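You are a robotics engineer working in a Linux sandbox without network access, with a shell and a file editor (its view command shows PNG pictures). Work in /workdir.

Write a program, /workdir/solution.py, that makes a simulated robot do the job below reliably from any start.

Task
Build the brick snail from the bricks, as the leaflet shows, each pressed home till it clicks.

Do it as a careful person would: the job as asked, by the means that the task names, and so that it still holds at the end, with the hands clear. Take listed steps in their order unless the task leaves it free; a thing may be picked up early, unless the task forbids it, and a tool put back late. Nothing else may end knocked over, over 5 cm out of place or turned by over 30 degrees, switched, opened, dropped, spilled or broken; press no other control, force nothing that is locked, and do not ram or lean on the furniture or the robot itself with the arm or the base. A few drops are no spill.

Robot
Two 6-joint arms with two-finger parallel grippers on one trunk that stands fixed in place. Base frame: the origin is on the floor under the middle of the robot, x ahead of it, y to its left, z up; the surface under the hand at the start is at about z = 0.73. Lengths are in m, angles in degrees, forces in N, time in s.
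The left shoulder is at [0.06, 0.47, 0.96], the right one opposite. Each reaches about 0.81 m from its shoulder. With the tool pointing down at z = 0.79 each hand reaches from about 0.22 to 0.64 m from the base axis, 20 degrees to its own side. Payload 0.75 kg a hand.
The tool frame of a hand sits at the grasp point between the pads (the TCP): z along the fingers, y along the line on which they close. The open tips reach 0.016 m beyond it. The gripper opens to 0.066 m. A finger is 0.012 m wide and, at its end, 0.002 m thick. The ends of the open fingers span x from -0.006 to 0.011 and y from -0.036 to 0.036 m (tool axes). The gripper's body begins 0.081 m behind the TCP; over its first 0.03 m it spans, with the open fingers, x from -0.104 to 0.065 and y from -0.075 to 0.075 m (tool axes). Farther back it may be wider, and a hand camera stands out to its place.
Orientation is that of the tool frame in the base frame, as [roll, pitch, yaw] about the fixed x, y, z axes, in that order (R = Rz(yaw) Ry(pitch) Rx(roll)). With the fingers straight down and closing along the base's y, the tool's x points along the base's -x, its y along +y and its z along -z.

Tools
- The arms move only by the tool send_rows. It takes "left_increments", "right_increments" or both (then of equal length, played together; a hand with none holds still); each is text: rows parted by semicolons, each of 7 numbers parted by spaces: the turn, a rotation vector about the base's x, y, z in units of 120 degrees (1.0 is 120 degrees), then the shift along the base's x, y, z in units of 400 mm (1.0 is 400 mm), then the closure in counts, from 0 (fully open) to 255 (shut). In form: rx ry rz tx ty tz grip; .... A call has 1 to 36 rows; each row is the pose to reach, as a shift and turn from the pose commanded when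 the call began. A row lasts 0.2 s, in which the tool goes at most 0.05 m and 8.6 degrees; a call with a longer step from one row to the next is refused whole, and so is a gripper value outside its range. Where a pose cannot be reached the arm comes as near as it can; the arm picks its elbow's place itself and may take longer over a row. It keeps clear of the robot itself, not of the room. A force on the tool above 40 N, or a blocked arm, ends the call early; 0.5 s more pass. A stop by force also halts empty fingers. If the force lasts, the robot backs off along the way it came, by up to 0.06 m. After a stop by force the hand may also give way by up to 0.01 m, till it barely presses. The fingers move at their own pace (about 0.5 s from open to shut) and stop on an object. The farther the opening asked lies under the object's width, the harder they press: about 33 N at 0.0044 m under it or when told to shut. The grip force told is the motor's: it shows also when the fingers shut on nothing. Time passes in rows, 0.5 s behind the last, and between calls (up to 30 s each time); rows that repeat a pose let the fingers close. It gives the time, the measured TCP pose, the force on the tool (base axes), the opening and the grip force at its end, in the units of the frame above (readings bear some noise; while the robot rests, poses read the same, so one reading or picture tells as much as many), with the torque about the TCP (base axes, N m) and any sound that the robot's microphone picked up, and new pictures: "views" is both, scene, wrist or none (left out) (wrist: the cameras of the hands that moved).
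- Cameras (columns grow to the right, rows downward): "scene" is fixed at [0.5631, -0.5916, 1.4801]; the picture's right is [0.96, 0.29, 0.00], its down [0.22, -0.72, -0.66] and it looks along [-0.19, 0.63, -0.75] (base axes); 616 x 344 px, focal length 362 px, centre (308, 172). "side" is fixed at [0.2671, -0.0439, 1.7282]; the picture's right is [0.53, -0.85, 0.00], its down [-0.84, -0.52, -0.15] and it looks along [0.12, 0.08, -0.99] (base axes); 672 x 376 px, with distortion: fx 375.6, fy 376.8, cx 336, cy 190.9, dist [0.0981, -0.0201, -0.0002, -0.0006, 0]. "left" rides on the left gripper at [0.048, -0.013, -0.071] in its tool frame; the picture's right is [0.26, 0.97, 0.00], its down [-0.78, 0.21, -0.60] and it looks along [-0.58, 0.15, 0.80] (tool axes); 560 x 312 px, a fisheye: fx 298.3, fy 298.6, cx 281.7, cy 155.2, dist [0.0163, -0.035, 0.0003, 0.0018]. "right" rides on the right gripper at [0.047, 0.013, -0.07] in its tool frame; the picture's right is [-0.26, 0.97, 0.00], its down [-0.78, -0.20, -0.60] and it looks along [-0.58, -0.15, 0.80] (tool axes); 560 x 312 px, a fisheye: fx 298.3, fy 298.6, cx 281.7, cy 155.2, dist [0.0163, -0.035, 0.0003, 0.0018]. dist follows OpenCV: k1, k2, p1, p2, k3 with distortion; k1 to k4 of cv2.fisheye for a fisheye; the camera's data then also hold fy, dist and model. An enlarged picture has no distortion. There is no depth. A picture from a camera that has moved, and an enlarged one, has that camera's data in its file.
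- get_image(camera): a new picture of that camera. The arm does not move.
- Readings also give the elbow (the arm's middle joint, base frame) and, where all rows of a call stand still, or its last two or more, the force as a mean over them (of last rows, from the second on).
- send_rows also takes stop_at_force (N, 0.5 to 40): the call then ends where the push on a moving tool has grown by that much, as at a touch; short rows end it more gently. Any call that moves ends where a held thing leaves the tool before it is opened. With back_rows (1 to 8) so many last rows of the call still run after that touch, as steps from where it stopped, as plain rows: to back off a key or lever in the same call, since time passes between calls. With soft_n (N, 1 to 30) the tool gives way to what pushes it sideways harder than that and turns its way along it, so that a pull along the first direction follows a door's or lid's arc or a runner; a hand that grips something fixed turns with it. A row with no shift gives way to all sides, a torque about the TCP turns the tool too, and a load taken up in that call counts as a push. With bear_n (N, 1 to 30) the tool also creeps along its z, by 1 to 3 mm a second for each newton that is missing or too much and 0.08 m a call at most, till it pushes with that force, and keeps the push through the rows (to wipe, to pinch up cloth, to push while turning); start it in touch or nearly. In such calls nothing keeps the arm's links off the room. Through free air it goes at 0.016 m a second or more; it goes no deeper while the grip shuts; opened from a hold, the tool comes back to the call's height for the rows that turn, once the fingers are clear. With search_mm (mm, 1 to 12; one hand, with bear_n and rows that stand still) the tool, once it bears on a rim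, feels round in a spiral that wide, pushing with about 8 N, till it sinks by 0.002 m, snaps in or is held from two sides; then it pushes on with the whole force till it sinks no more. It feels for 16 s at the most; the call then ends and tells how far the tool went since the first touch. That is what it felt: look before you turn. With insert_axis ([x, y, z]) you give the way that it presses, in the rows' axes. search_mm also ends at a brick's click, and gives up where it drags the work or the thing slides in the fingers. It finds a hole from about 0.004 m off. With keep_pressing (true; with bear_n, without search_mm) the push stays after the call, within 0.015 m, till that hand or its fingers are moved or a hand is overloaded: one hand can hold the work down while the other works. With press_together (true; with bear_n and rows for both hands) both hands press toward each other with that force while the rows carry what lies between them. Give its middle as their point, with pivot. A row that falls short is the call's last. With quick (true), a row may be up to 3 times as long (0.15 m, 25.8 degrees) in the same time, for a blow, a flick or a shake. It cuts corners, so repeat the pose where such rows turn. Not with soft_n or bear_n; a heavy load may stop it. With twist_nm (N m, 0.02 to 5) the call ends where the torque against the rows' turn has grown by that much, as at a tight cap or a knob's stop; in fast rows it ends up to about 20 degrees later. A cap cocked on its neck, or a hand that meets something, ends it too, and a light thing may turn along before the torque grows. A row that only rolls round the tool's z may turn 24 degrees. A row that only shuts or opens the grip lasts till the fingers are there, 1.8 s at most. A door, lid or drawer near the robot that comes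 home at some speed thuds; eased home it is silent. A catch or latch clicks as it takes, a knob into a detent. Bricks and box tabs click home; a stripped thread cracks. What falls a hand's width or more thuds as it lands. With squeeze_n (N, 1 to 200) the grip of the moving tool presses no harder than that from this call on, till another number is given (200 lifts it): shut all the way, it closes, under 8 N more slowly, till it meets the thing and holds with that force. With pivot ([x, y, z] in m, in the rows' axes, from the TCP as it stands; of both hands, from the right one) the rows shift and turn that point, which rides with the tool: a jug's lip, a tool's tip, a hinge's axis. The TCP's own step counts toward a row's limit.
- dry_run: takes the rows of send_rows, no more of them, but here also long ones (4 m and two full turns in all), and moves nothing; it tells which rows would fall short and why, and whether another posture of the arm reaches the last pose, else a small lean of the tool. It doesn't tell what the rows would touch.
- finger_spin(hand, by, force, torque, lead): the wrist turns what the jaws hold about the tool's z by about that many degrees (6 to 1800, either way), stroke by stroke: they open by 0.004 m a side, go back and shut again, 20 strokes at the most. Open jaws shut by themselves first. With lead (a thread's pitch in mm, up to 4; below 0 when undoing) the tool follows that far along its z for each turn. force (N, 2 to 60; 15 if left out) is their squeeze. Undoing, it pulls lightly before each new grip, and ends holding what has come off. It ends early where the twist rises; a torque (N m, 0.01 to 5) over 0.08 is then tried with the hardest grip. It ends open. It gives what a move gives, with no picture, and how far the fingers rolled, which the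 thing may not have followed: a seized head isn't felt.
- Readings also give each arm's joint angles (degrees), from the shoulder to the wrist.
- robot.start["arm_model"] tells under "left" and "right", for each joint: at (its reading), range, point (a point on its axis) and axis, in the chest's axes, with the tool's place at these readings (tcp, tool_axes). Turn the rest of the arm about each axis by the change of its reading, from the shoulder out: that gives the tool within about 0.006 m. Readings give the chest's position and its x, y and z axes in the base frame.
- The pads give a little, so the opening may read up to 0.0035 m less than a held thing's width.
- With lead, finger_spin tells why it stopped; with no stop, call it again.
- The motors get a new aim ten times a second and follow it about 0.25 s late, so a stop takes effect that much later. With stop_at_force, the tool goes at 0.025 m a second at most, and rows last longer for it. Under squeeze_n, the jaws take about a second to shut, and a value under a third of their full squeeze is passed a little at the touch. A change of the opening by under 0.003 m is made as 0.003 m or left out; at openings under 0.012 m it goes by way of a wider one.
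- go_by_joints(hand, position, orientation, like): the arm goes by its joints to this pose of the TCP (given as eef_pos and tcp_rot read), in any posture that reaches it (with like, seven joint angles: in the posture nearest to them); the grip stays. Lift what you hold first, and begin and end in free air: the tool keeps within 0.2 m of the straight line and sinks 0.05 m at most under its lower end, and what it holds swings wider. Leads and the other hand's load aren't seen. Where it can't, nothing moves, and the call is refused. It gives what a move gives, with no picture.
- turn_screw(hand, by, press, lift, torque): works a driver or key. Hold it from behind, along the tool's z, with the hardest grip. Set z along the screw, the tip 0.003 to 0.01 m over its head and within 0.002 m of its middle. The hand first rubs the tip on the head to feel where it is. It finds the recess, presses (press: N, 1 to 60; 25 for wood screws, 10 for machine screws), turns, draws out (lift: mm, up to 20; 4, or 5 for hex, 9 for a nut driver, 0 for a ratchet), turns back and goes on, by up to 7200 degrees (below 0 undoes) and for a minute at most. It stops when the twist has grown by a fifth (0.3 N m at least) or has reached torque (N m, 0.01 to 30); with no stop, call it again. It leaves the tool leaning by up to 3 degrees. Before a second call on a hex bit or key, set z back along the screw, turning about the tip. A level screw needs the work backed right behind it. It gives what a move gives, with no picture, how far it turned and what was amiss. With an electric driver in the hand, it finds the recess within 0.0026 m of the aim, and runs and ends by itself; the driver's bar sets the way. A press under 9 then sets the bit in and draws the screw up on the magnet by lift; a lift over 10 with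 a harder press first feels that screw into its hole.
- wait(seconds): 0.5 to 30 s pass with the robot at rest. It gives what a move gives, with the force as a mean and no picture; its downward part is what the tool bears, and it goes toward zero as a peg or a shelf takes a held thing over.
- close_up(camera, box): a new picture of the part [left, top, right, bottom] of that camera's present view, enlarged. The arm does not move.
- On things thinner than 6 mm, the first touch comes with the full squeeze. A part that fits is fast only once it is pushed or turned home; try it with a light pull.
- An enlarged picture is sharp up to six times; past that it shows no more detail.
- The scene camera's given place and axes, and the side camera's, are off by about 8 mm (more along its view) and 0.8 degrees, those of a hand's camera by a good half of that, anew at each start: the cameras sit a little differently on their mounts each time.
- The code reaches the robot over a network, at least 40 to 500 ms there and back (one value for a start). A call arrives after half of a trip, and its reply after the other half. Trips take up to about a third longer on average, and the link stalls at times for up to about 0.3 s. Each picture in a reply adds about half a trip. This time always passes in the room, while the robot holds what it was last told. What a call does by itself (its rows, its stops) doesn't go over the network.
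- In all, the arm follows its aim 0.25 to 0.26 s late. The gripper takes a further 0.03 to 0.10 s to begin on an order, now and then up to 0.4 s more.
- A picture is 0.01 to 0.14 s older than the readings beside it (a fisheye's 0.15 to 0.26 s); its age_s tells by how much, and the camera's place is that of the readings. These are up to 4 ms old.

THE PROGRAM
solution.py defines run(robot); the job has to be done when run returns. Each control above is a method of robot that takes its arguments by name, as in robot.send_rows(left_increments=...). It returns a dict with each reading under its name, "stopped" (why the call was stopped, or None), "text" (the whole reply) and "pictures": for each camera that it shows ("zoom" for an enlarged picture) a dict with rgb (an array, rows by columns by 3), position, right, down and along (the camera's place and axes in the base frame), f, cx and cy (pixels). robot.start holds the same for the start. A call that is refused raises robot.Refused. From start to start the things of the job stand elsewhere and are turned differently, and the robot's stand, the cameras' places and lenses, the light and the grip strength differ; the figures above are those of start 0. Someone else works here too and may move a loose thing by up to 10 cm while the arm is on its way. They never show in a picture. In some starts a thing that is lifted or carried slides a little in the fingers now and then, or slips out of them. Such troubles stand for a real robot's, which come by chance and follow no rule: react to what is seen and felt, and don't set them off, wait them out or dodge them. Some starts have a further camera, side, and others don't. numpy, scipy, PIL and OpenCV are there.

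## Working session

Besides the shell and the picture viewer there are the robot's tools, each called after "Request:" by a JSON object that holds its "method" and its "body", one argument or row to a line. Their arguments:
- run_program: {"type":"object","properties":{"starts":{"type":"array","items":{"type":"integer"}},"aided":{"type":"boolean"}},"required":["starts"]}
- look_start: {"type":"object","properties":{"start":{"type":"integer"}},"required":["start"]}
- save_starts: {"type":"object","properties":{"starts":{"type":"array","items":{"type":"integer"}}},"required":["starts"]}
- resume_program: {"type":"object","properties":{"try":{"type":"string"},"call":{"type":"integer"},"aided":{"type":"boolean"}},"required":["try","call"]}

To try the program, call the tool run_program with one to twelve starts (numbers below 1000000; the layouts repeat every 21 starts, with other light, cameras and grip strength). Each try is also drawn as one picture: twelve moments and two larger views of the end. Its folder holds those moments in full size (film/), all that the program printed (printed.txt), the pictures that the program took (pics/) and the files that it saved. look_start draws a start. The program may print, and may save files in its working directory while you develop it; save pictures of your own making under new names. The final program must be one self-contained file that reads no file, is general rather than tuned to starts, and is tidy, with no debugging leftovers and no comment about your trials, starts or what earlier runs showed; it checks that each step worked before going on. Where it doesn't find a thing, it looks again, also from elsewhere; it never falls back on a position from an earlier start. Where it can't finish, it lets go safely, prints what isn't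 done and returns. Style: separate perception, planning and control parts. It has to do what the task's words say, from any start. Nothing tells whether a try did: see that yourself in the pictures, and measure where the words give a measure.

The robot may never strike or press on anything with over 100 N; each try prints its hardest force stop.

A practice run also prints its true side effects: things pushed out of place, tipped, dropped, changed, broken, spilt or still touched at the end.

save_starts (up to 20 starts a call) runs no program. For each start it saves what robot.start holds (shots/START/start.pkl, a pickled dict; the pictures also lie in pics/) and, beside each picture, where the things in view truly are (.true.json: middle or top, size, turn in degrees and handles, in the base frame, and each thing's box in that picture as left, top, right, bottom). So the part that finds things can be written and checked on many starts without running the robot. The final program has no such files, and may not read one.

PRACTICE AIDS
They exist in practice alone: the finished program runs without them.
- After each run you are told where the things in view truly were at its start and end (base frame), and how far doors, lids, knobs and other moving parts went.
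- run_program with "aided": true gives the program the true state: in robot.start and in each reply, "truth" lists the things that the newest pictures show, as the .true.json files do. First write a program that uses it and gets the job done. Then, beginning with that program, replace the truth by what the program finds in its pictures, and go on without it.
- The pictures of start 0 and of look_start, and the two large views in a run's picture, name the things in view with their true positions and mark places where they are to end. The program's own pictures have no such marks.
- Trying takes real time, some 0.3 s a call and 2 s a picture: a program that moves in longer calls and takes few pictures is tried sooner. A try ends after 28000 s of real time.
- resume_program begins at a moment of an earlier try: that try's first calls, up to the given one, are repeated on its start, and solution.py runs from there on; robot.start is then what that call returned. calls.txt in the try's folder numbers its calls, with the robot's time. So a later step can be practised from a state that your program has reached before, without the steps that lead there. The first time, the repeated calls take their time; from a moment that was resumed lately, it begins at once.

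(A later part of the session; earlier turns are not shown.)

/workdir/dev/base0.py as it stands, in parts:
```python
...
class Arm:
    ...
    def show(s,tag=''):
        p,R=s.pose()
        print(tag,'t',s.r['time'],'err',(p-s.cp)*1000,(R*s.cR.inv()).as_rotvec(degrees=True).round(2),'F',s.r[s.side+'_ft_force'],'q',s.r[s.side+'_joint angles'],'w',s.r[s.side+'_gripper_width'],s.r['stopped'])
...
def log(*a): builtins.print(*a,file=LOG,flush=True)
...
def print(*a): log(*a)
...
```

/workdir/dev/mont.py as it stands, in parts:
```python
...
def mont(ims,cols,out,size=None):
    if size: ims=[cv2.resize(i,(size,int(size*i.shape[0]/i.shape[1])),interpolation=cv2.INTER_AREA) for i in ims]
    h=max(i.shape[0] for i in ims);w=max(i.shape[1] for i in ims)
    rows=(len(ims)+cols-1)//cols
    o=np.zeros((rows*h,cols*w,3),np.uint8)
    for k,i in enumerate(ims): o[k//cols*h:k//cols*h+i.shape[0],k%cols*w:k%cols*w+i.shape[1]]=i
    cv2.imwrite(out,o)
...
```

View /tmp/a.png

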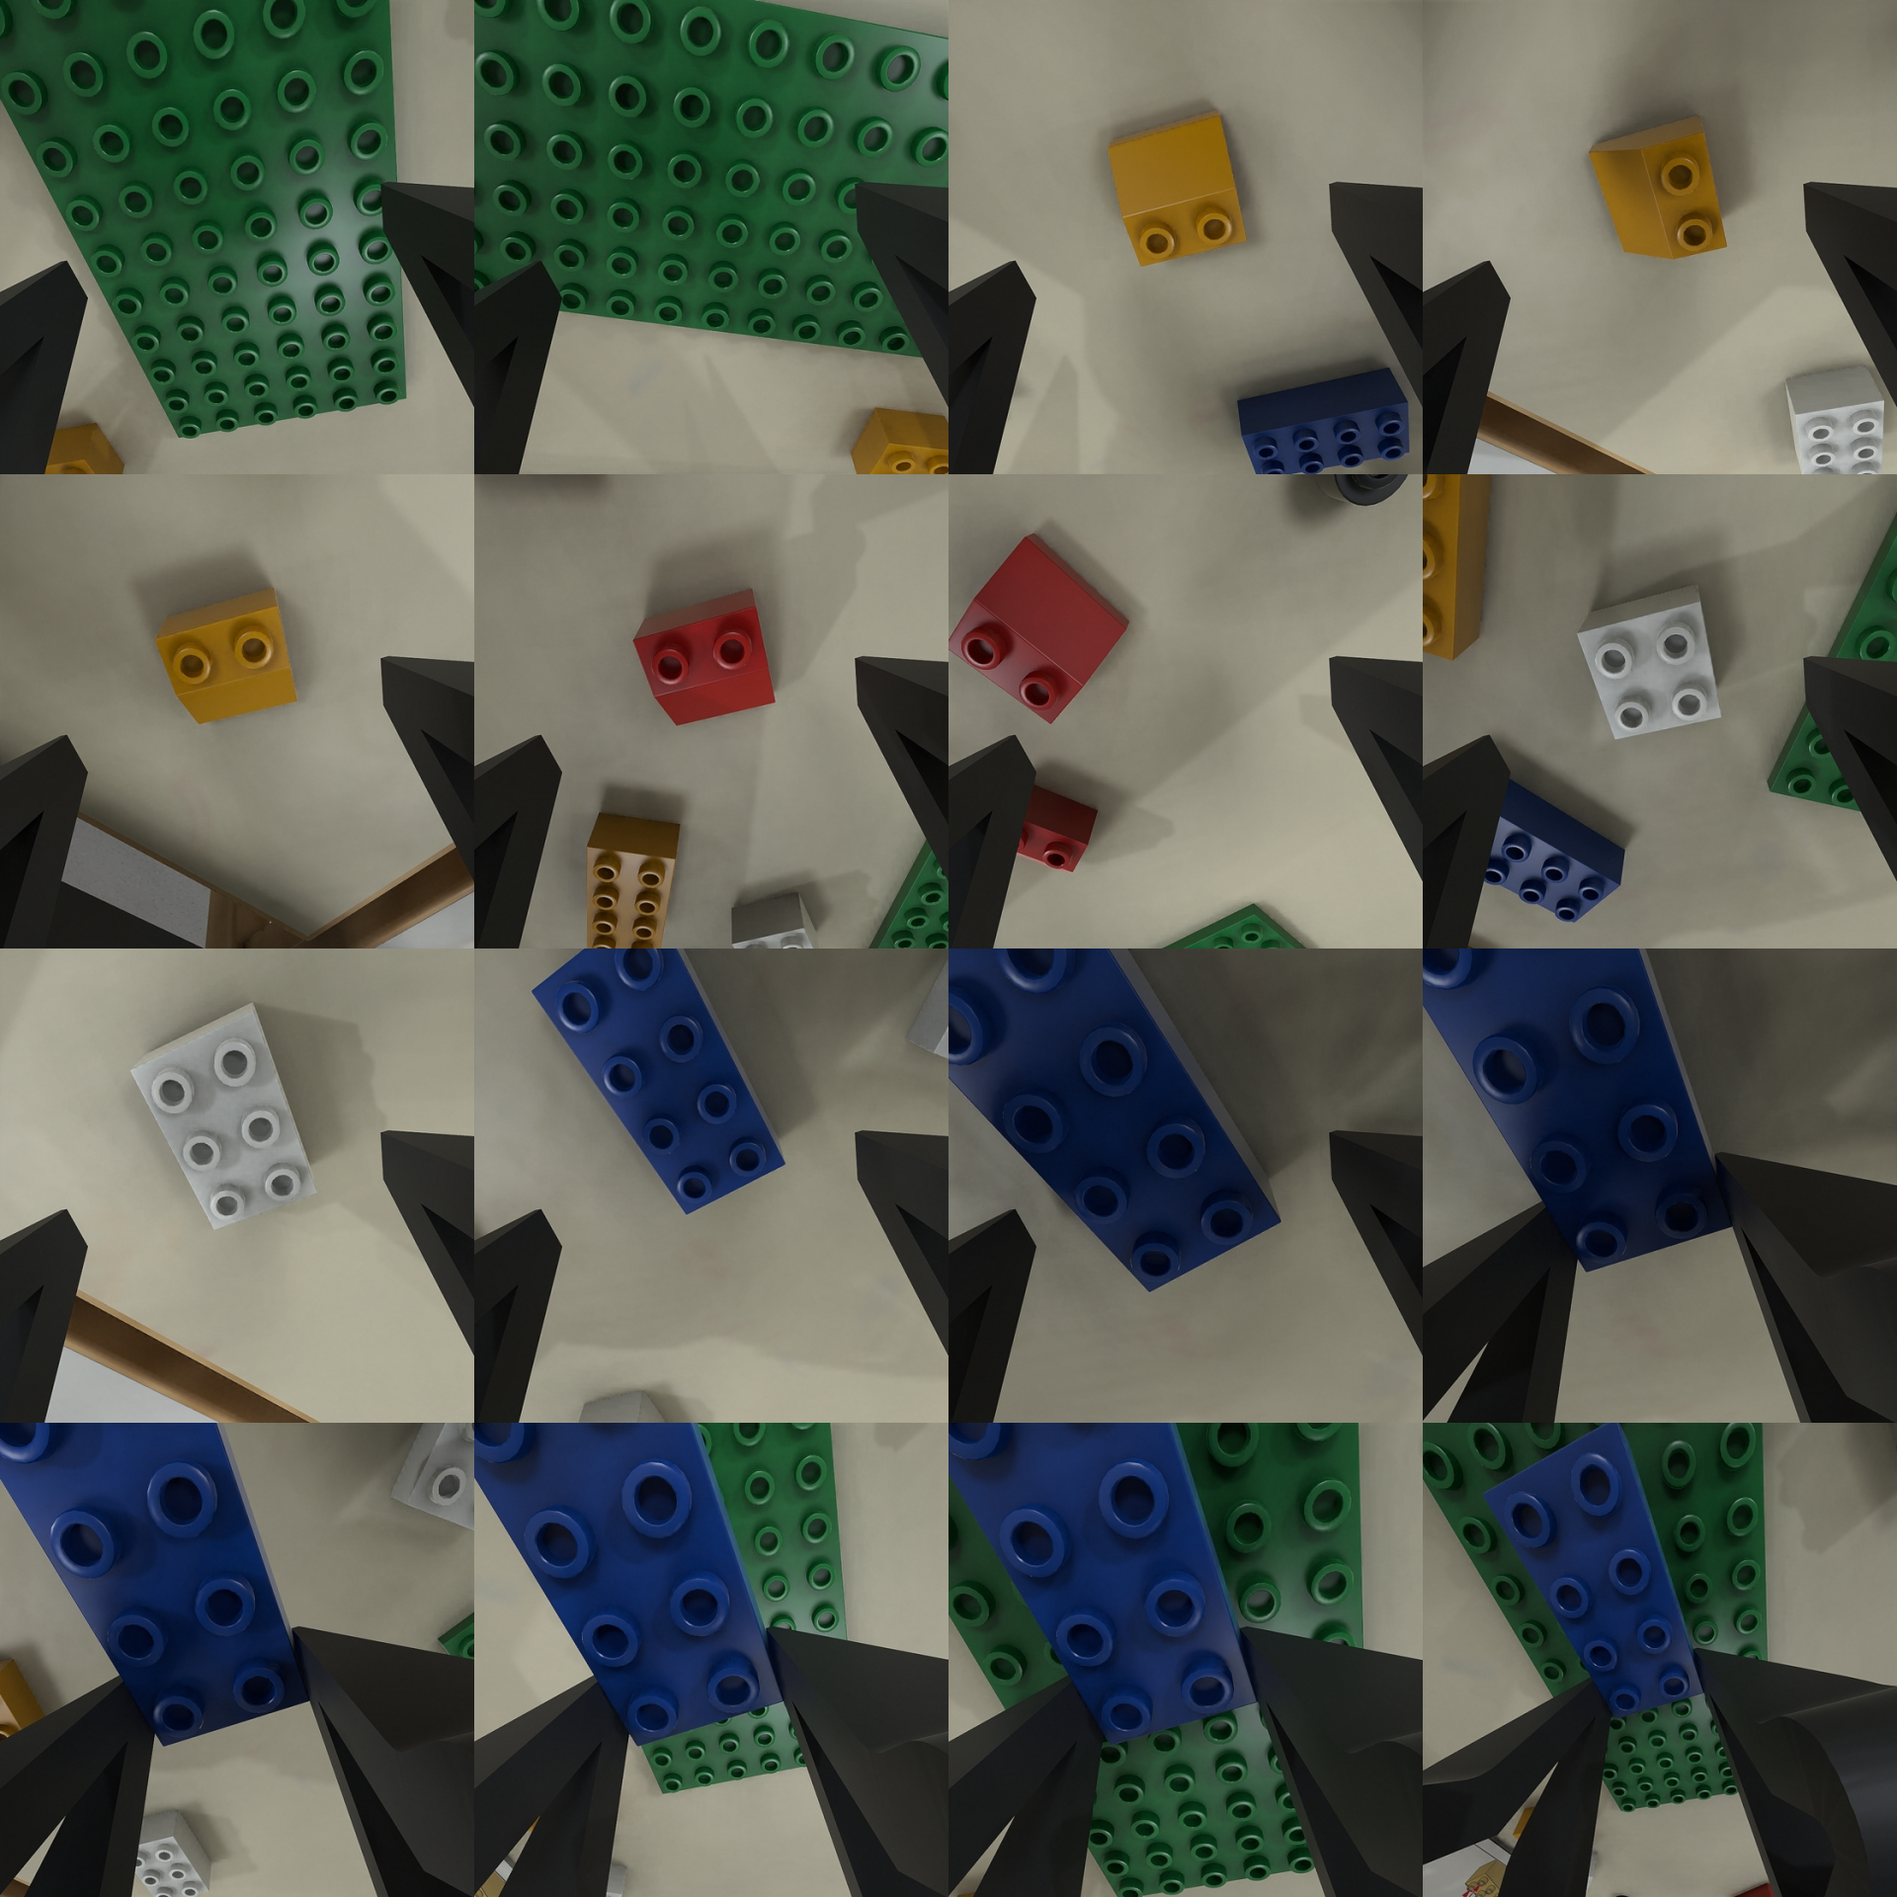

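```bash
cd /workdir; python3 -c "
import cv2,glob
from dev.mont import mont
f=sorted(glob.glob('runs/006_start8/pics/*zoom.png'))
a=cv2.imread(f[0])[0:200,120:320];b=cv2.imread(f[3])[120:320,180:380];c=cv2.imread(f[7])[120:320,170:370];d=cv2.imread(f[13])[40:240,40:240];e=cv2.imread(f[6])[110:310,0:200];g=cv2.imread(f[0])[330:530,220:420]
mont([cv2.resize(i,(600,600),interpolation=cv2.INTER_CUBIC) for i in (a,b,c,d,e,g)],3,'/tmp/a.png')
"
```

```text
(no output)
```

View /tmp/a.png

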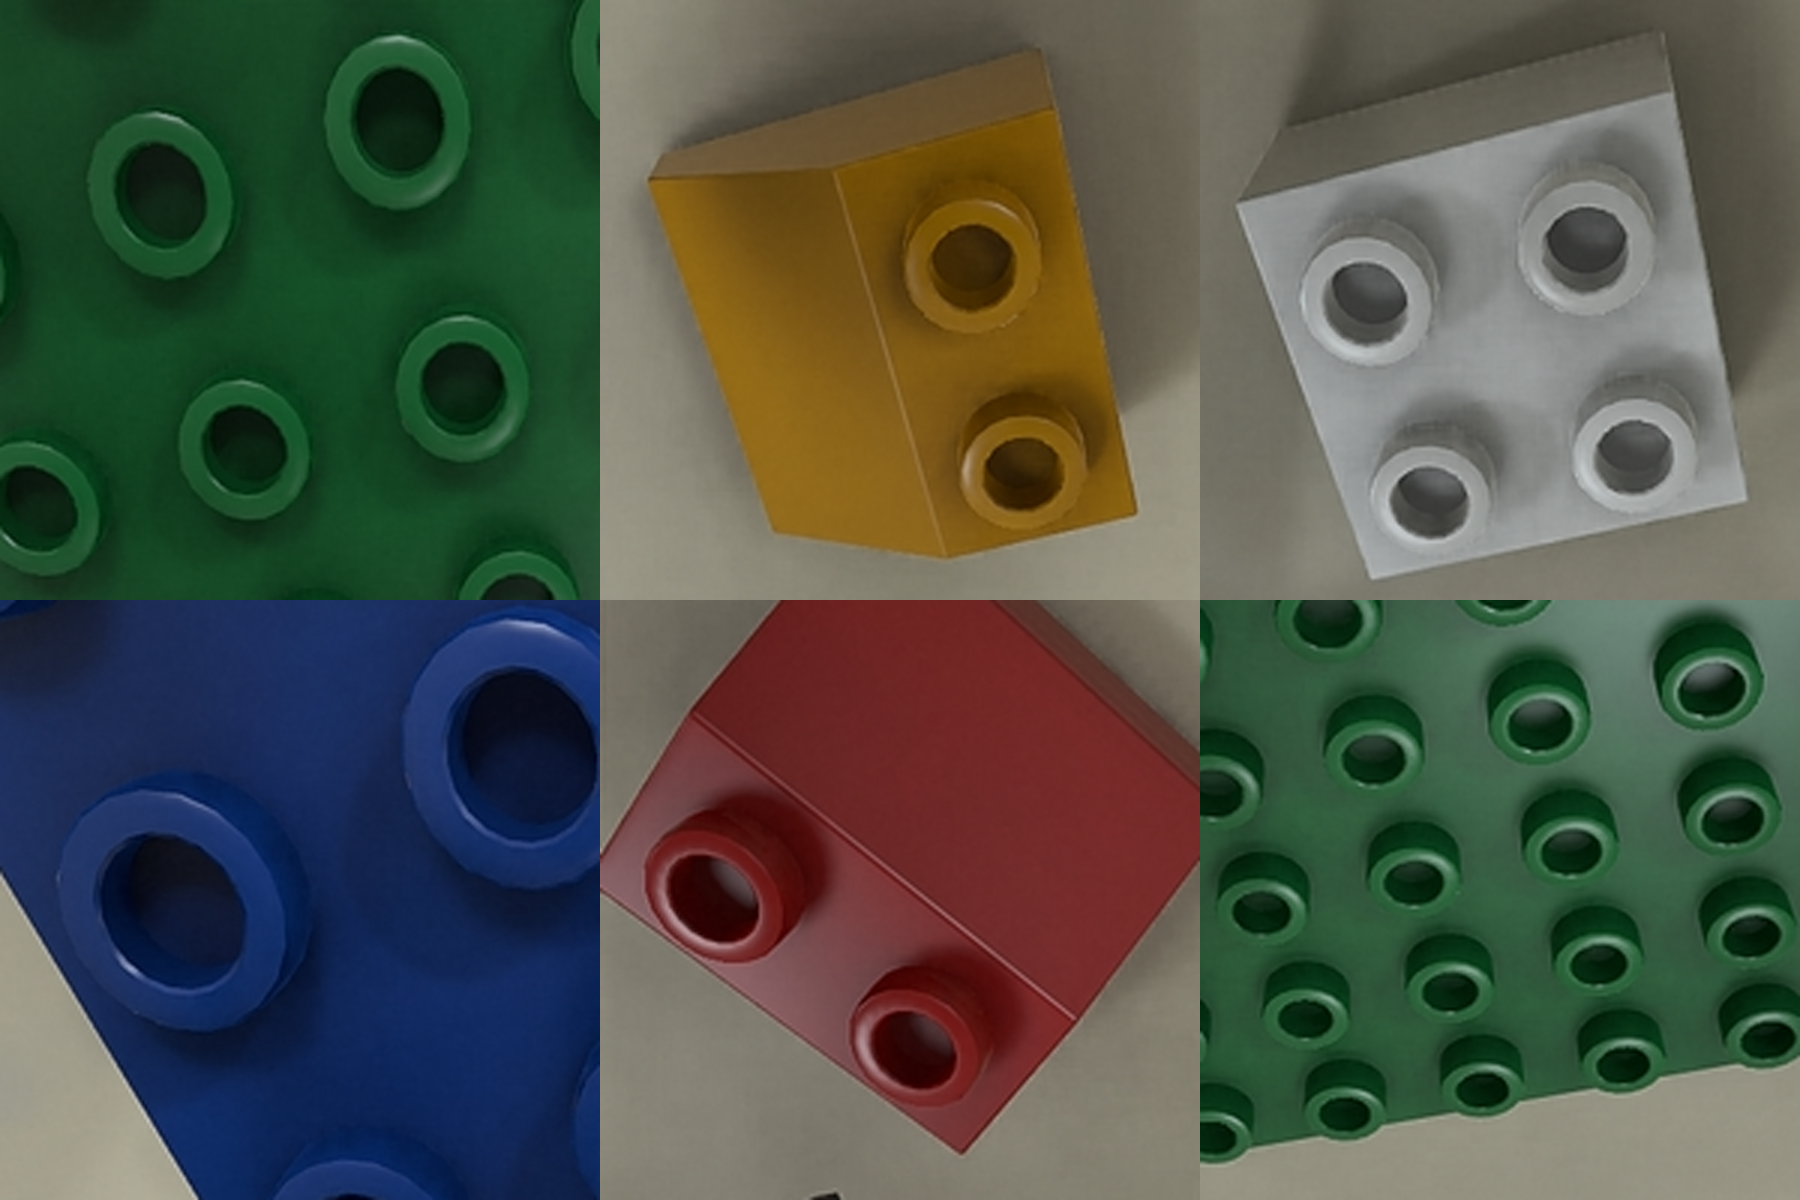

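```bash
mkdir -p /workdir/src; cd /workdir; cat > src/a_geometry.py <<'EOF'
"""Builds the brick snail of the leaflet with two soft arms, guided by the hand cameras."""
import itertools
from collections import namedtuple

import cv2
import numpy as np
from scipy.spatial import ConvexHull
from scipy.spatial.transform import Rotation

cv2.setNumThreads(1)

# ======================================================================================
# Geometry. Poses are 4x4 matrices; lengths are in metres, angles in radians.
# ======================================================================================

MM = 0.001
DEG = np.pi / 180
UP = np.array([0.0, 0.0, 1.0])


def pose(rotation=None, place=(0, 0, 0)):
    out = np.eye(4)
    if rotation is not None:
        out[:3, :3] = rotation
    out[:3, 3] = place
    return out


def turn(vector):
    return cv2.Rodrigues(np.array(vector, float))[0]


def turn_vector(rotation):
    return Rotation.from_matrix(rotation[:3, :3]).as_rotvec()


def shift(x=0.0, y=0.0, z=0.0):
    return pose(None, (x, y, z))


def flat_pose(x, y, z, yaw):
    return pose(turn(UP * yaw), (x, y, z))


def inverse(frame):
    rotation = frame[:3, :3].T
    return pose(rotation, -rotation @ frame[:3, 3])


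def apply(frame, points):
    return np.asarray(points) @ frame[:3, :3].T + frame[:3, 3]


def nudged(frame, step):
    """The frame after a shift and a turn about its own origin, both in the outer axes."""
    return pose(turn(step[3:]) @ frame[:3, :3], frame[:3, 3] + step[:3])


def difference(goal, frame):
    """The step for which nudged(frame, step) is goal."""
    return np.r_[goal[:3, 3] - frame[:3, 3], turn_vector(goal[:3, :3] @ frame[:3, :3].T)]


def yaw_of(frame):
    return np.arctan2(frame[1, 0] - frame[0, 1], frame[0, 0] + frame[1, 1])


def wrap(angle, period=2 * np.pi):
    return (angle + period / 2) % period - period / 2


def norm(vector):
    return float(np.linalg.norm(vector))


def unit(vectors):
    return vectors / (np.linalg.norm(vectors, axis=-1, keepdims=True) + 1e-12)


def box_corners(low, high):
    return np.array(list(itertools.product(*zip(low, high))), float)
EOF
cat > src/b_shapes.py <<'EOF'


# ======================================================================================
# The parts. A part's frame is in the middle of its underside, x along it, z up.
# ======================================================================================

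PITCH = 16 * MM
BRICK_HEIGHT = 19.2 * MM
PLATE_HEIGHT = 6.4 * MM
STUD_HEIGHT = 4.2 * MM
STUD_OUTER = 4.65 * MM
STUD_INNER = 2.9 * MM
SLOPE_LIP = 4.0 * MM
SEAM = 0.1 * MM


class Shape:
    """A convex body with hollow studs on top, and points along the edges that show."""

    def __init__(self, corners, studs=(), spacing=2.5 * MM, rim_points=12):
        self.corners = np.array(corners, float)
        self.studs = np.array(studs, float).reshape(-1, 3)
        self.planes = self._planes()
        rows = self._body_edges(spacing) + self._stud_edges(rim_points)
        self.point, self.along, self.face_a, self.face_b, self.polarity = map(np.array, zip(*rows))
        self.on_stud = self.polarity != 0
        # Creases too blunt to show count only where they form the outline.
        self.sharp = self.on_stud | ((self.face_a * self.face_b).sum(1) < 0.8)

    def _planes(self):
        planes = []
        for plane in ConvexHull(self.corners).equations:
            if not any(np.allclose(plane, other, atol=1e-6) for other in planes):
                planes.append(plane)
        return np.array(planes)

    def _body_edges(self, spacing):
        on_plane = np.abs(self.corners @ self.planes[:, :3].T + self.planes[:, 3]) < 1e-6
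        rows = []
        for i, j in itertools.combinations(range(len(self.corners)), 2):
            faces = self.planes[on_plane[i] & on_plane[j], :3]
            if len(faces) == 2:
                start, span = self.corners[i], self.corners[j] - self.corners[i]
                count = max(1, round(norm(span) / spacing))
                rows += [(start + span * (k + 0.5) / count, unit(span), *faces, 0) for k in range(count)]
        return rows

    def _stud_edges(self, count):
        """A stud's rim is lighter than its hole and than the ground round it."""
        rows = []
        for stud, k in itertools.product(self.studs, range(count)):
            angle = 2 * np.pi * (k + 0.5) / count
            outward = np.array([np.cos(angle), np.sin(angle), 0])
            rows.append((stud + STUD_INNER * outward, np.cross(UP, outward), UP, UP, 1))
            rows.append((stud + STUD_OUTER * outward, np.cross(UP, outward), UP, UP, -1))
        return rows

    def facing(self, eye):
        """Which edge points face an eye at this place, given in the shape's frame."""
        sight = eye - self.point
        a, b = (sight * self.face_a).sum(1) > 0, (sight * self.face_b).sum(1) > 0
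        return np.where(self.sharp, a | b, a ^ b)

    def hides(self, eye, points, margin=0.0):
        """Which points lie behind the body as seen from the eye; all in the shape's frame."""
        gap = self.planes[:, :3] @ eye + self.planes[:, 3] - margin
        rate = (points - eye) @ self.planes[:, :3].T
        reach = -gap / np.where(np.abs(rate) < 1e-12, 1e-12, rate)
        enters = np.where(rate < 0, reach, 0).max(1)
        leaves = np.where(rate >= 0, reach, 1).min(1)
        return enters < np.minimum(leaves, 1)


class Kind(Shape):
    """One kind of part. Turned by a multiple of `symmetry` about z it looks the same."""

    def __init__(self, form, columns, rows=2, height=BRICK_HEIGHT):
        self.form, self.columns, self.height = form, columns, height
        self.half = np.array([columns, rows]) * PITCH / 2 - SEAM
        x, y = self.half
        grid = [(PITCH * (i - (columns - 1) / 2), PITCH * (j - (rows - 1) / 2), height + STUD_HEIGHT)
                for i in range(columns) for j in range(rows)]
        corners = box_corners((-x, -y, 0), (x, y, height))
        self.symmetry = np.pi / 2 if columns == rows else np.pi
        if form == "slope":
            outline = [(-x, 0), (x, 0), (x, height), (0, height), (-x, SLOPE_LIP)]
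            corners = [(u, side, z) for u, z in outline for side in (-y, y)]
            grid = [stud for stud in grid if stud[0] > 0]
            self.symmetry = 2 * np.pi
        elif form == "round":
            angles = np.arange(20) * np.pi / 10
            corners = [(x * np.cos(a), x * np.sin(a), z) for a in angles for z in (0, height)]
            self.symmetry = 0
        super().__init__(corners, grid, rim_points=8 if form == "plate" else 16)


PLATE = Kind("plate", 12, 6, PLATE_HEIGHT)
TWO, THREE, FOUR = Kind("brick", 2), Kind("brick", 3), Kind("brick", 4)
SLOPE = Kind("slope", 2)
ROUND = Kind("round", 1, 1)
EOF
cat > src/c_tracking.py <<'EOF'


# ======================================================================================
# Perception: fitting a known shape to the edges in a picture.
# ======================================================================================

Fit = namedtuple("Fit", "pose score stud_score count information")


class View:
    """An undistorted picture. `frame` is the camera's pose, as well as it is known."""

    def __init__(self, picture):
        self.rgb = np.ascontiguousarray(picture["rgb"][..., :3], np.uint8)
        self.focal = float(picture["f"])
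        self.centre = np.array([picture["cx"], picture["cy"]]) - 0.5
        axes = np.array([picture["right"], picture["down"], picture["along"]], float).T
        self.frame = pose(Rotation.from_matrix(axes).as_matrix(), picture["position"])
        self.size = np.array(self.rgb.shape[1::-1])
        self.log = np.log(self.rgb.astype(np.float32) + 10)
        self.slopes = gradients(self.log, 0.8)
        self.blocked = np.zeros(self.rgb.shape[:2], np.uint8)

    def project(self, points):
        """Pixels of points that are given in the camera's frame."""
        return points[..., :2] / np.maximum(points[..., 2:], 1e-4) * self.focal + self.centre

    def pixels(self, points):
        return self.project(apply(inverse(self.frame), points))

    def ground(self, pixels, height):
        """Where the rays through these pixels meet the level plane at this height."""
        flat = (np.asarray(pixels, float) - self.centre) / self.focal
        rays = np.concatenate([flat, np.ones_like(flat[..., :1])], -1) @ self.frame[:3, :3].T
        return self.frame[:3, 3] + rays * (height - self.frame[2, 3]) / np.minimum(rays[..., 2:], -1e-3)

    def shows(self, pixels, border=3):
        inside = ((pixels > border) & (pixels < self.size - 1 - border)).all(-1)
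        index = np.clip(np.rint(pixels), 0, self.size - 1).astype(int)
        return inside & (self.blocked[index[..., 1], index[..., 0]] == 0)

    def block(self, corners, grow=0):
        """Marks the outline of a convex body, given in the camera's frame, as out of sight."""
        outline = cv2.convexHull(np.clip(self.project(corners), -2e4, 2e4).astype(np.int32))
        cv2.fillConvexPoly(self.blocked, outline, 1)
        if grow:
            cv2.polylines(self.blocked, [outline], True, 1, 2 * grow)


def gradients(image, blur):
    soft = cv2.GaussianBlur(image, (0, 0), blur)
    return [cv2.Sobel(soft, cv2.CV_32F, *order, scale=0.125) for order in ((1, 0), (0, 1))]


def lookup(image, pixels):
    pixels = pixels.astype(np.float32)
    return cv2.remap(image, pixels[..., 0], pixels[..., 1], cv2.INTER_LINEAR, borderMode=cv2.BORDER_REPLICATE)


Edges = namedtuple("Edges", "point along polarity")


def edges_in_sight(view, bodies, frame, screens=()):
    """Edge points of a rigid group of (shape, pose) at `frame` in the camera's frame.

    `screens` are further (shape, pose in the camera's frame) that may hide them.
    """
    placed = [(shape, frame @ place) for shape, place in bodies]
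    found = []
    for k, ((shape, place), (_, seen)) in enumerate(zip(bodies, placed)):
        keep = np.flatnonzero(shape.facing(inverse(seen)[:3, 3]))
        points = apply(seen, shape.point[keep])
        free = view.shows(view.project(points)) & (points[:, 2] > 0.01)
        keep, points = keep[free], points[free]
        others = [(other, -0.3 * MM) for other in placed[:k] + placed[k + 1:]] + [(s, 1.5 * MM) for s in screens]
        for (other, at), margin in others:
            back = inverse(at)
            free = ~other.hides(back[:3, 3], apply(back, points), margin)
            keep, points = keep[free], points[free]
        found.append((apply(place, shape.point[keep]), shape.along[keep] @ place[:3, :3].T, shape.polarity[keep]))
    return Edges(*map(np.concatenate, zip(*found)))


def edge_normals(view, points, along):
    """Pixels of edge points and the unit normals there; on a stud's rim they point outward."""
    pixels = view.project(points)
    tangent = unit(view.project(points + 1e-4 * along) - pixels)
    return pixels, np.c_[-tangent[:, 1], tangent[:, 0]]


def edge_candidates(view, pixels, normals, polarity, reach, count=4):
    """The strongest edges along each normal: their offsets in pixels and their weights."""
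    steps = np.arange(-int(reach) - 2, int(reach) + 3)
    spots = pixels[:, None] + steps[None, :, None] * normals[:, None]
    gx, gy = (lookup(slope, spots) for slope in view.slopes)
    nx, ny = normals[:, 0, None, None], normals[:, 1, None, None]
    across, sideways = gx * nx + gy * ny, gy * nx - gx * ny
    signed = across.mean(2) * polarity[:, None]
    strength = np.where(polarity[:, None] != 0, signed, np.sqrt((across ** 2).mean(2)))
    clean = strength - 1.2 * np.sqrt((sideways ** 2).mean(2))
    before, at, after = strength[:, :-2], strength[:, 1:-1], strength[:, 2:]
    peak = np.where((at > before) & (at >= after), np.maximum(clean[:, 1:-1] - 0.004, 0), 0)
    offset = steps[1:-1] + 0.5 * (before - after) / np.minimum(before + after - 2 * at, -1e-6)
    best = np.argsort(-peak, axis=1)[:, :count]
    peak = np.take_along_axis(peak, best, 1)
    return np.where(peak > 0, np.take_along_axis(offset, best, 1), 0), peak / (peak + 0.03)


def spread(frame, across=30 * MM, upward=30 * MM, tilt=15 * DEG, yaw=30 * DEG):
    """Information matrix of a guess at `frame`, from how far it may be off in its own axes."""
    axes = np.kron(np.eye(2), frame[:3, :3])
    return axes @ np.diag(np.array([across, across, upward, tilt, tilt, yaw]) ** -2.0) @ axes.T


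def refine(view, bodies, frame, slack=2 * MM, prior=None, screens=()):
    """Moves a rigid group, in the camera's frame, until its edges lie on those in the picture."""
    anchor, stiffness = prior or (frame, spread(frame))
    information = np.zeros((6, 6))
    edges = edges_in_sight(view, bodies, frame, screens)
    if len(edges.point) < 12:
        return Fit(frame, 0.0, 0.0, 0, information)
    scale = view.focal / np.median(apply(frame, edges.point)[:, 2])
    finest = max(0.7, 0.12 * MM * scale)
    for width in np.geomspace(max(slack * scale / 2, finest), finest, 4):
        pixels, normals = edge_normals(view, apply(frame, edges.point), edges.along @ frame[:3, :3].T)
        offsets, weights = edge_candidates(view, pixels, normals, edges.polarity, 2.5 * width + 1)
        for _ in range(4):
            points = apply(frame, edges.point)
            gaps = offsets - ((view.project(points) - pixels) * normals).sum(1)[:, None]
            belief = weights * np.exp(-0.5 * (gaps / width) ** 2)
            share = belief / (belief.sum(1, keepdims=True) + 0.15)
            depth = points[:, 2:]
            pull = np.c_[normals, -(normals * points[:, :2]).sum(1, keepdims=True) / depth] * view.focal / depth
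            jacobian = np.c_[pull, np.cross(points - frame[:3, 3], pull)] / (2 * width)
            information = jacobian.T @ (jacobian * share.sum(1, keepdims=True))
            push = jacobian.T @ (share * gaps).sum(1) / (2 * width) + stiffness @ difference(anchor, frame)
            frame = nudged(frame, np.linalg.solve(information + stiffness, push))
    support = (np.sqrt(weights) * np.exp(-0.5 * (gaps / (1.5 * finest)) ** 2)).max(1)
    holes = edges.polarity > 0
    return Fit(frame, support.mean(), support[holes].mean() if holes.any() else 0.0, len(support), information)


class Search:
    """Slides shapes over a top view of the picture round one spot, to find where their edges fit."""

    BINS = 16

    def __init__(self, view, spot, radius, extent, grain):
        self.view, self.spot, self.grain = view, np.array(spot, float), grain
        self.steps = int(radius / grain) + 1
        self.middle = self.steps + int(extent / grain) + 2
        ticks = np.arange(-2 * self.middle, 2 * self.middle + 2) * grain / 2 - grain / 4
        grid = np.stack([*np.meshgrid(ticks, ticks), np.zeros((len(ticks),) * 2)], -1)
        pixels = view.pixels(grid + self.spot)
        top = cv2.resize(lookup(view.log, pixels), None, fx=0.5, fy=0.5, interpolation=cv2.INTER_AREA)
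        self.maps = self._responses(top, view.shows(pixels[::2, ::2]))

    def _responses(self, top, valid):
        """For each direction: how much like a rim (signed) and like any edge each pixel is."""
        gx, gy = gradients(top, 0.6)
        maps = np.empty((2, self.BINS, *valid.shape), np.float32)
        for k in range(self.BINS // 2):
            cos, sin = np.float32([np.cos(2 * np.pi * k / self.BINS), np.sin(2 * np.pi * k / self.BINS)])
            across = gx * cos + gy * sin
            penalty = 0.7 * np.sqrt(((gy * cos - gx * sin) ** 2).mean(2)) + 0.004
            rise, size = across.mean(2), np.sqrt((across ** 2).mean(2))
            for slot, raw in (((1, k), rise), ((1, k + self.BINS // 2), -rise), ((0, k), size)):
                raw = np.maximum(raw - penalty, 0)
                maps[slot] = cv2.GaussianBlur(np.where(valid, raw / (raw + 0.05), np.float32(0.15)), (0, 0), 0.7)
            maps[0, k + self.BINS // 2] = maps[0, k]
        return maps

    def best(self, bodies, frame, screens=(), most=260):
        """The best level shift of a group that is guessed at `frame` (base frame): score and pose."""
        view = self.view
        seen = inverse(view.frame) @ frame
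        edges = edges_in_sight(view, bodies, seen, screens)
        if len(edges.point) < 12:
            return 0.0, frame
        pick = np.random.default_rng(0).permutation(len(edges.point))[:most]
        points, along, polarity = (field[pick] for field in edges)
        start, ahead = (view.ground(view.project(apply(seen, p)), self.spot[2]) for p in (points, points + 1e-4 * along))
        angle = np.arctan2(*(ahead - start)[:, 1::-1].T) - np.pi / 2 + np.pi * (polarity < 0)
        bins = np.rint(angle / (2 * np.pi) * self.BINS).astype(int) % self.BINS
        cells = np.rint((start - self.spot)[:, :2] / self.grain).astype(int) + self.middle - self.steps
        width = 2 * self.steps + 1
        total = np.zeros((width, width), np.float32)
        for (u, v), k, signed in zip(np.clip(cells, 0, 2 * (self.middle - self.steps)), bins, polarity != 0):
            total += self.maps[int(signed), k, v:v + width, u:u + width]
        v, u = np.unravel_index(total.argmax(), total.shape)
        return total[v, u] / len(bins), shift((u - self.steps) * self.grain, (v - self.steps) * self.grain) @ frame
EOF
cat > dev/lib.py <<'EOF'
import glob,sys,pickle,json,time
src=''.join(open(f).read() for f in sorted(glob.glob('/workdir/src/[a-y]_*.py')))
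open('/tmp/_all.py','w').write(src)
exec(compile(src,'/tmp/_all.py','exec'))
sys.path.insert(0,'/workdir')
from dev.mont import mont
np.set_printoptions(precision=2,suppress=True,linewidth=200)
def kind_of(name):
    if 'plate' in name: return PLATE
    if 'sloped' in name: return SLOPE
    if 'round' in name: return ROUND
    for k,v in (('by-two',TWO),('by-three',THREE),('by-four',FOUR)):
        if k in name: return v
def true_pose(t):
    return flat_pose(t['centre'][0],t['centre'][1],t['foot_top_z'][0],t['yaw']*DEG)
def draw(view,bodies,frame,img=None,col=(0,255,255),screens=(),k=1):
    if img is None: img=cv2.resize(np.ascontiguousarray(view.rgb[...,::-1]),None,fx=k,fy=k,interpolation=cv2.INTER_CUBIC)
    e=edges_in_sight(view,bodies,frame,screens)
    for p in view.project(apply(frame,e.point)):
        p=(p+.5)*k-.5
        cv2.circle(img,tuple(np.rint(p*16).astype(int)),14,col,-1,cv2.LINE_AA,4)
    return img
def fmt(d): return '[%6.1f %6.1f %6.1f | %5.1f %5.1f %5.1f]'%(*(d[:3]/MM),*(d[3:]/DEG))
EOF
cat > /tmp/t1.py <<'EOF'
exec(open('/workdir/dev/lib.py').read())
L=pickle.load(open('/workdir/runs/006_start8/log.pkl','rb'))
ims=[];F=[]
for l in L[:10]:
    v=View(l['pic']); p=np.array(l['r']['right_eef_pos'])
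    t=min([t for t in l['truth'] if kind_of(t['name'])],key=lambda t:norm(np.array(t['centre'][:2])-p[:2]))
    k=kind_of(t['name']);T=true_pose(t);B=[(k,np.eye(4))]
    v.blocked[:]=cv2.morphologyEx(((v.rgb.max(2)<60)&(np.ptp(v.rgb,axis=2)<14)).astype(np.uint8),cv2.MORPH_OPEN,np.ones((25,25)))
    t0=time.time()
    S=Search(v,T[:3,3]+UP*(k.height+STUD_HEIGHT),0.03,norm(k.half)+0.02,0.8*MM)
    c=sorted([S.best(B,nudged(T,np.array([0,0,dz,0,0,dy*DEG]))) for dz in(-.012,-0.006,0,.006,.012) for dy in(-6,-3,0,3,6)],key=lambda x:-x[0])
    t1=time.time()
    f=refine(v,B,inverse(v.frame)@c[0][1],4*MM)
    f=refine(v,B,f.pose,1.5*MM)
    t2=time.time()
    cam=T@inverse(f.pose)
    print(t['name'],'%.2f %.2f %.2f'%(c[0][0],f.score,f.stud_score),f.count,'cam err',fmt(difference(cam,v.frame)),'obj',fmt(difference(v.frame@f.pose,T)),'%.2f %.2f'%(t1-t0,t2-t1))
    ims.append(draw(v,B,f.pose));F.append((l['pic'],t['name'],f.pose))
mont(ims,4,'/tmp/a.png',480)
pickle.dump(F,open('/tmp/F.pkl','wb'))
EOF
python3 /tmp/t1.py
```

```text
green base plate 0.53 0.75 0.90 983 cam err [  -0.8    3.4   -4.8 |  -0.1   0.3   0.5] obj [   1.9   -3.4    4.9 |   0.1  -0.3  -0.5] 0.23 0.04
green base plate 0.49 0.83 0.91 762 cam err [   5.0    2.5   -4.3 |  -0.4   0.6   0.6] obj [  -3.6   -2.2    4.8 |   0.4  -0.6  -0.6] 0.19 0.03
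yellow two-by-two sloped brick 0.39 0.46 0.66 162 cam err [ -17.0  -22.4  -14.2 |   8.3  -5.0  -0.8] obj [   5.2    4.7    3.3 |  -8.3   5.0   0.8] 0.05 0.01
yellow two-by-two sloped brick 0.37 0.55 0.84 156 cam err [  -6.6  -21.3   -3.9 |   3.6  -1.7  -0.0] obj [   2.7   13.1    4.1 |  -3.6   1.7   0.0] 0.05 0.01
yellow two-by-two sloped brick 0.35 0.53 0.77 156 cam err [ -12.7  -27.0   -1.1 |   4.4  -2.0  -0.6] obj [   8.3   16.5    2.8 |  -4.4   2.0   0.6] 0.05 0.01
red two-by-two sloped brick 0.34 0.54 0.83 150 cam err [  11.5  -23.8   -2.5 |   2.1   1.5  -0.3] obj [  -7.9   18.9    3.4 |  -2.1  -1.5   0.3] 0.05 0.01
red two-by-two sloped brick 0.34 0.43 0.43 159 cam err [  11.4   30.8  -17.2 | -10.3   2.6  -1.8] obj [  -3.3   -8.8    3.2 |  10.3  -2.6   1.8] 0.05 0.01
white two-by-two brick 0.48 0.76 0.80 230 cam err [   5.3   -4.1   -4.4 |  -0.1   1.2   0.5] obj [  -2.9    4.3    4.4 |   0.1  -1.2  -0.5] 0.05 0.01
white two-by-three brick 0.45 0.71 0.85 312 cam err [   7.5   -2.2   -4.4 |   0.1   1.1  -0.1] obj [  -4.9    2.1    4.9 |  -0.1  -1.1   0.1] 0.07 0.02
blue two-by-four brick 0.54 0.75 0.82 343 cam err [   6.4   -0.8   -5.0 |  -0.2   0.8  -0.3] obj [  -4.3    1.3    5.1 |   0.2  -0.8   0.3] 0.07 0.02
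```

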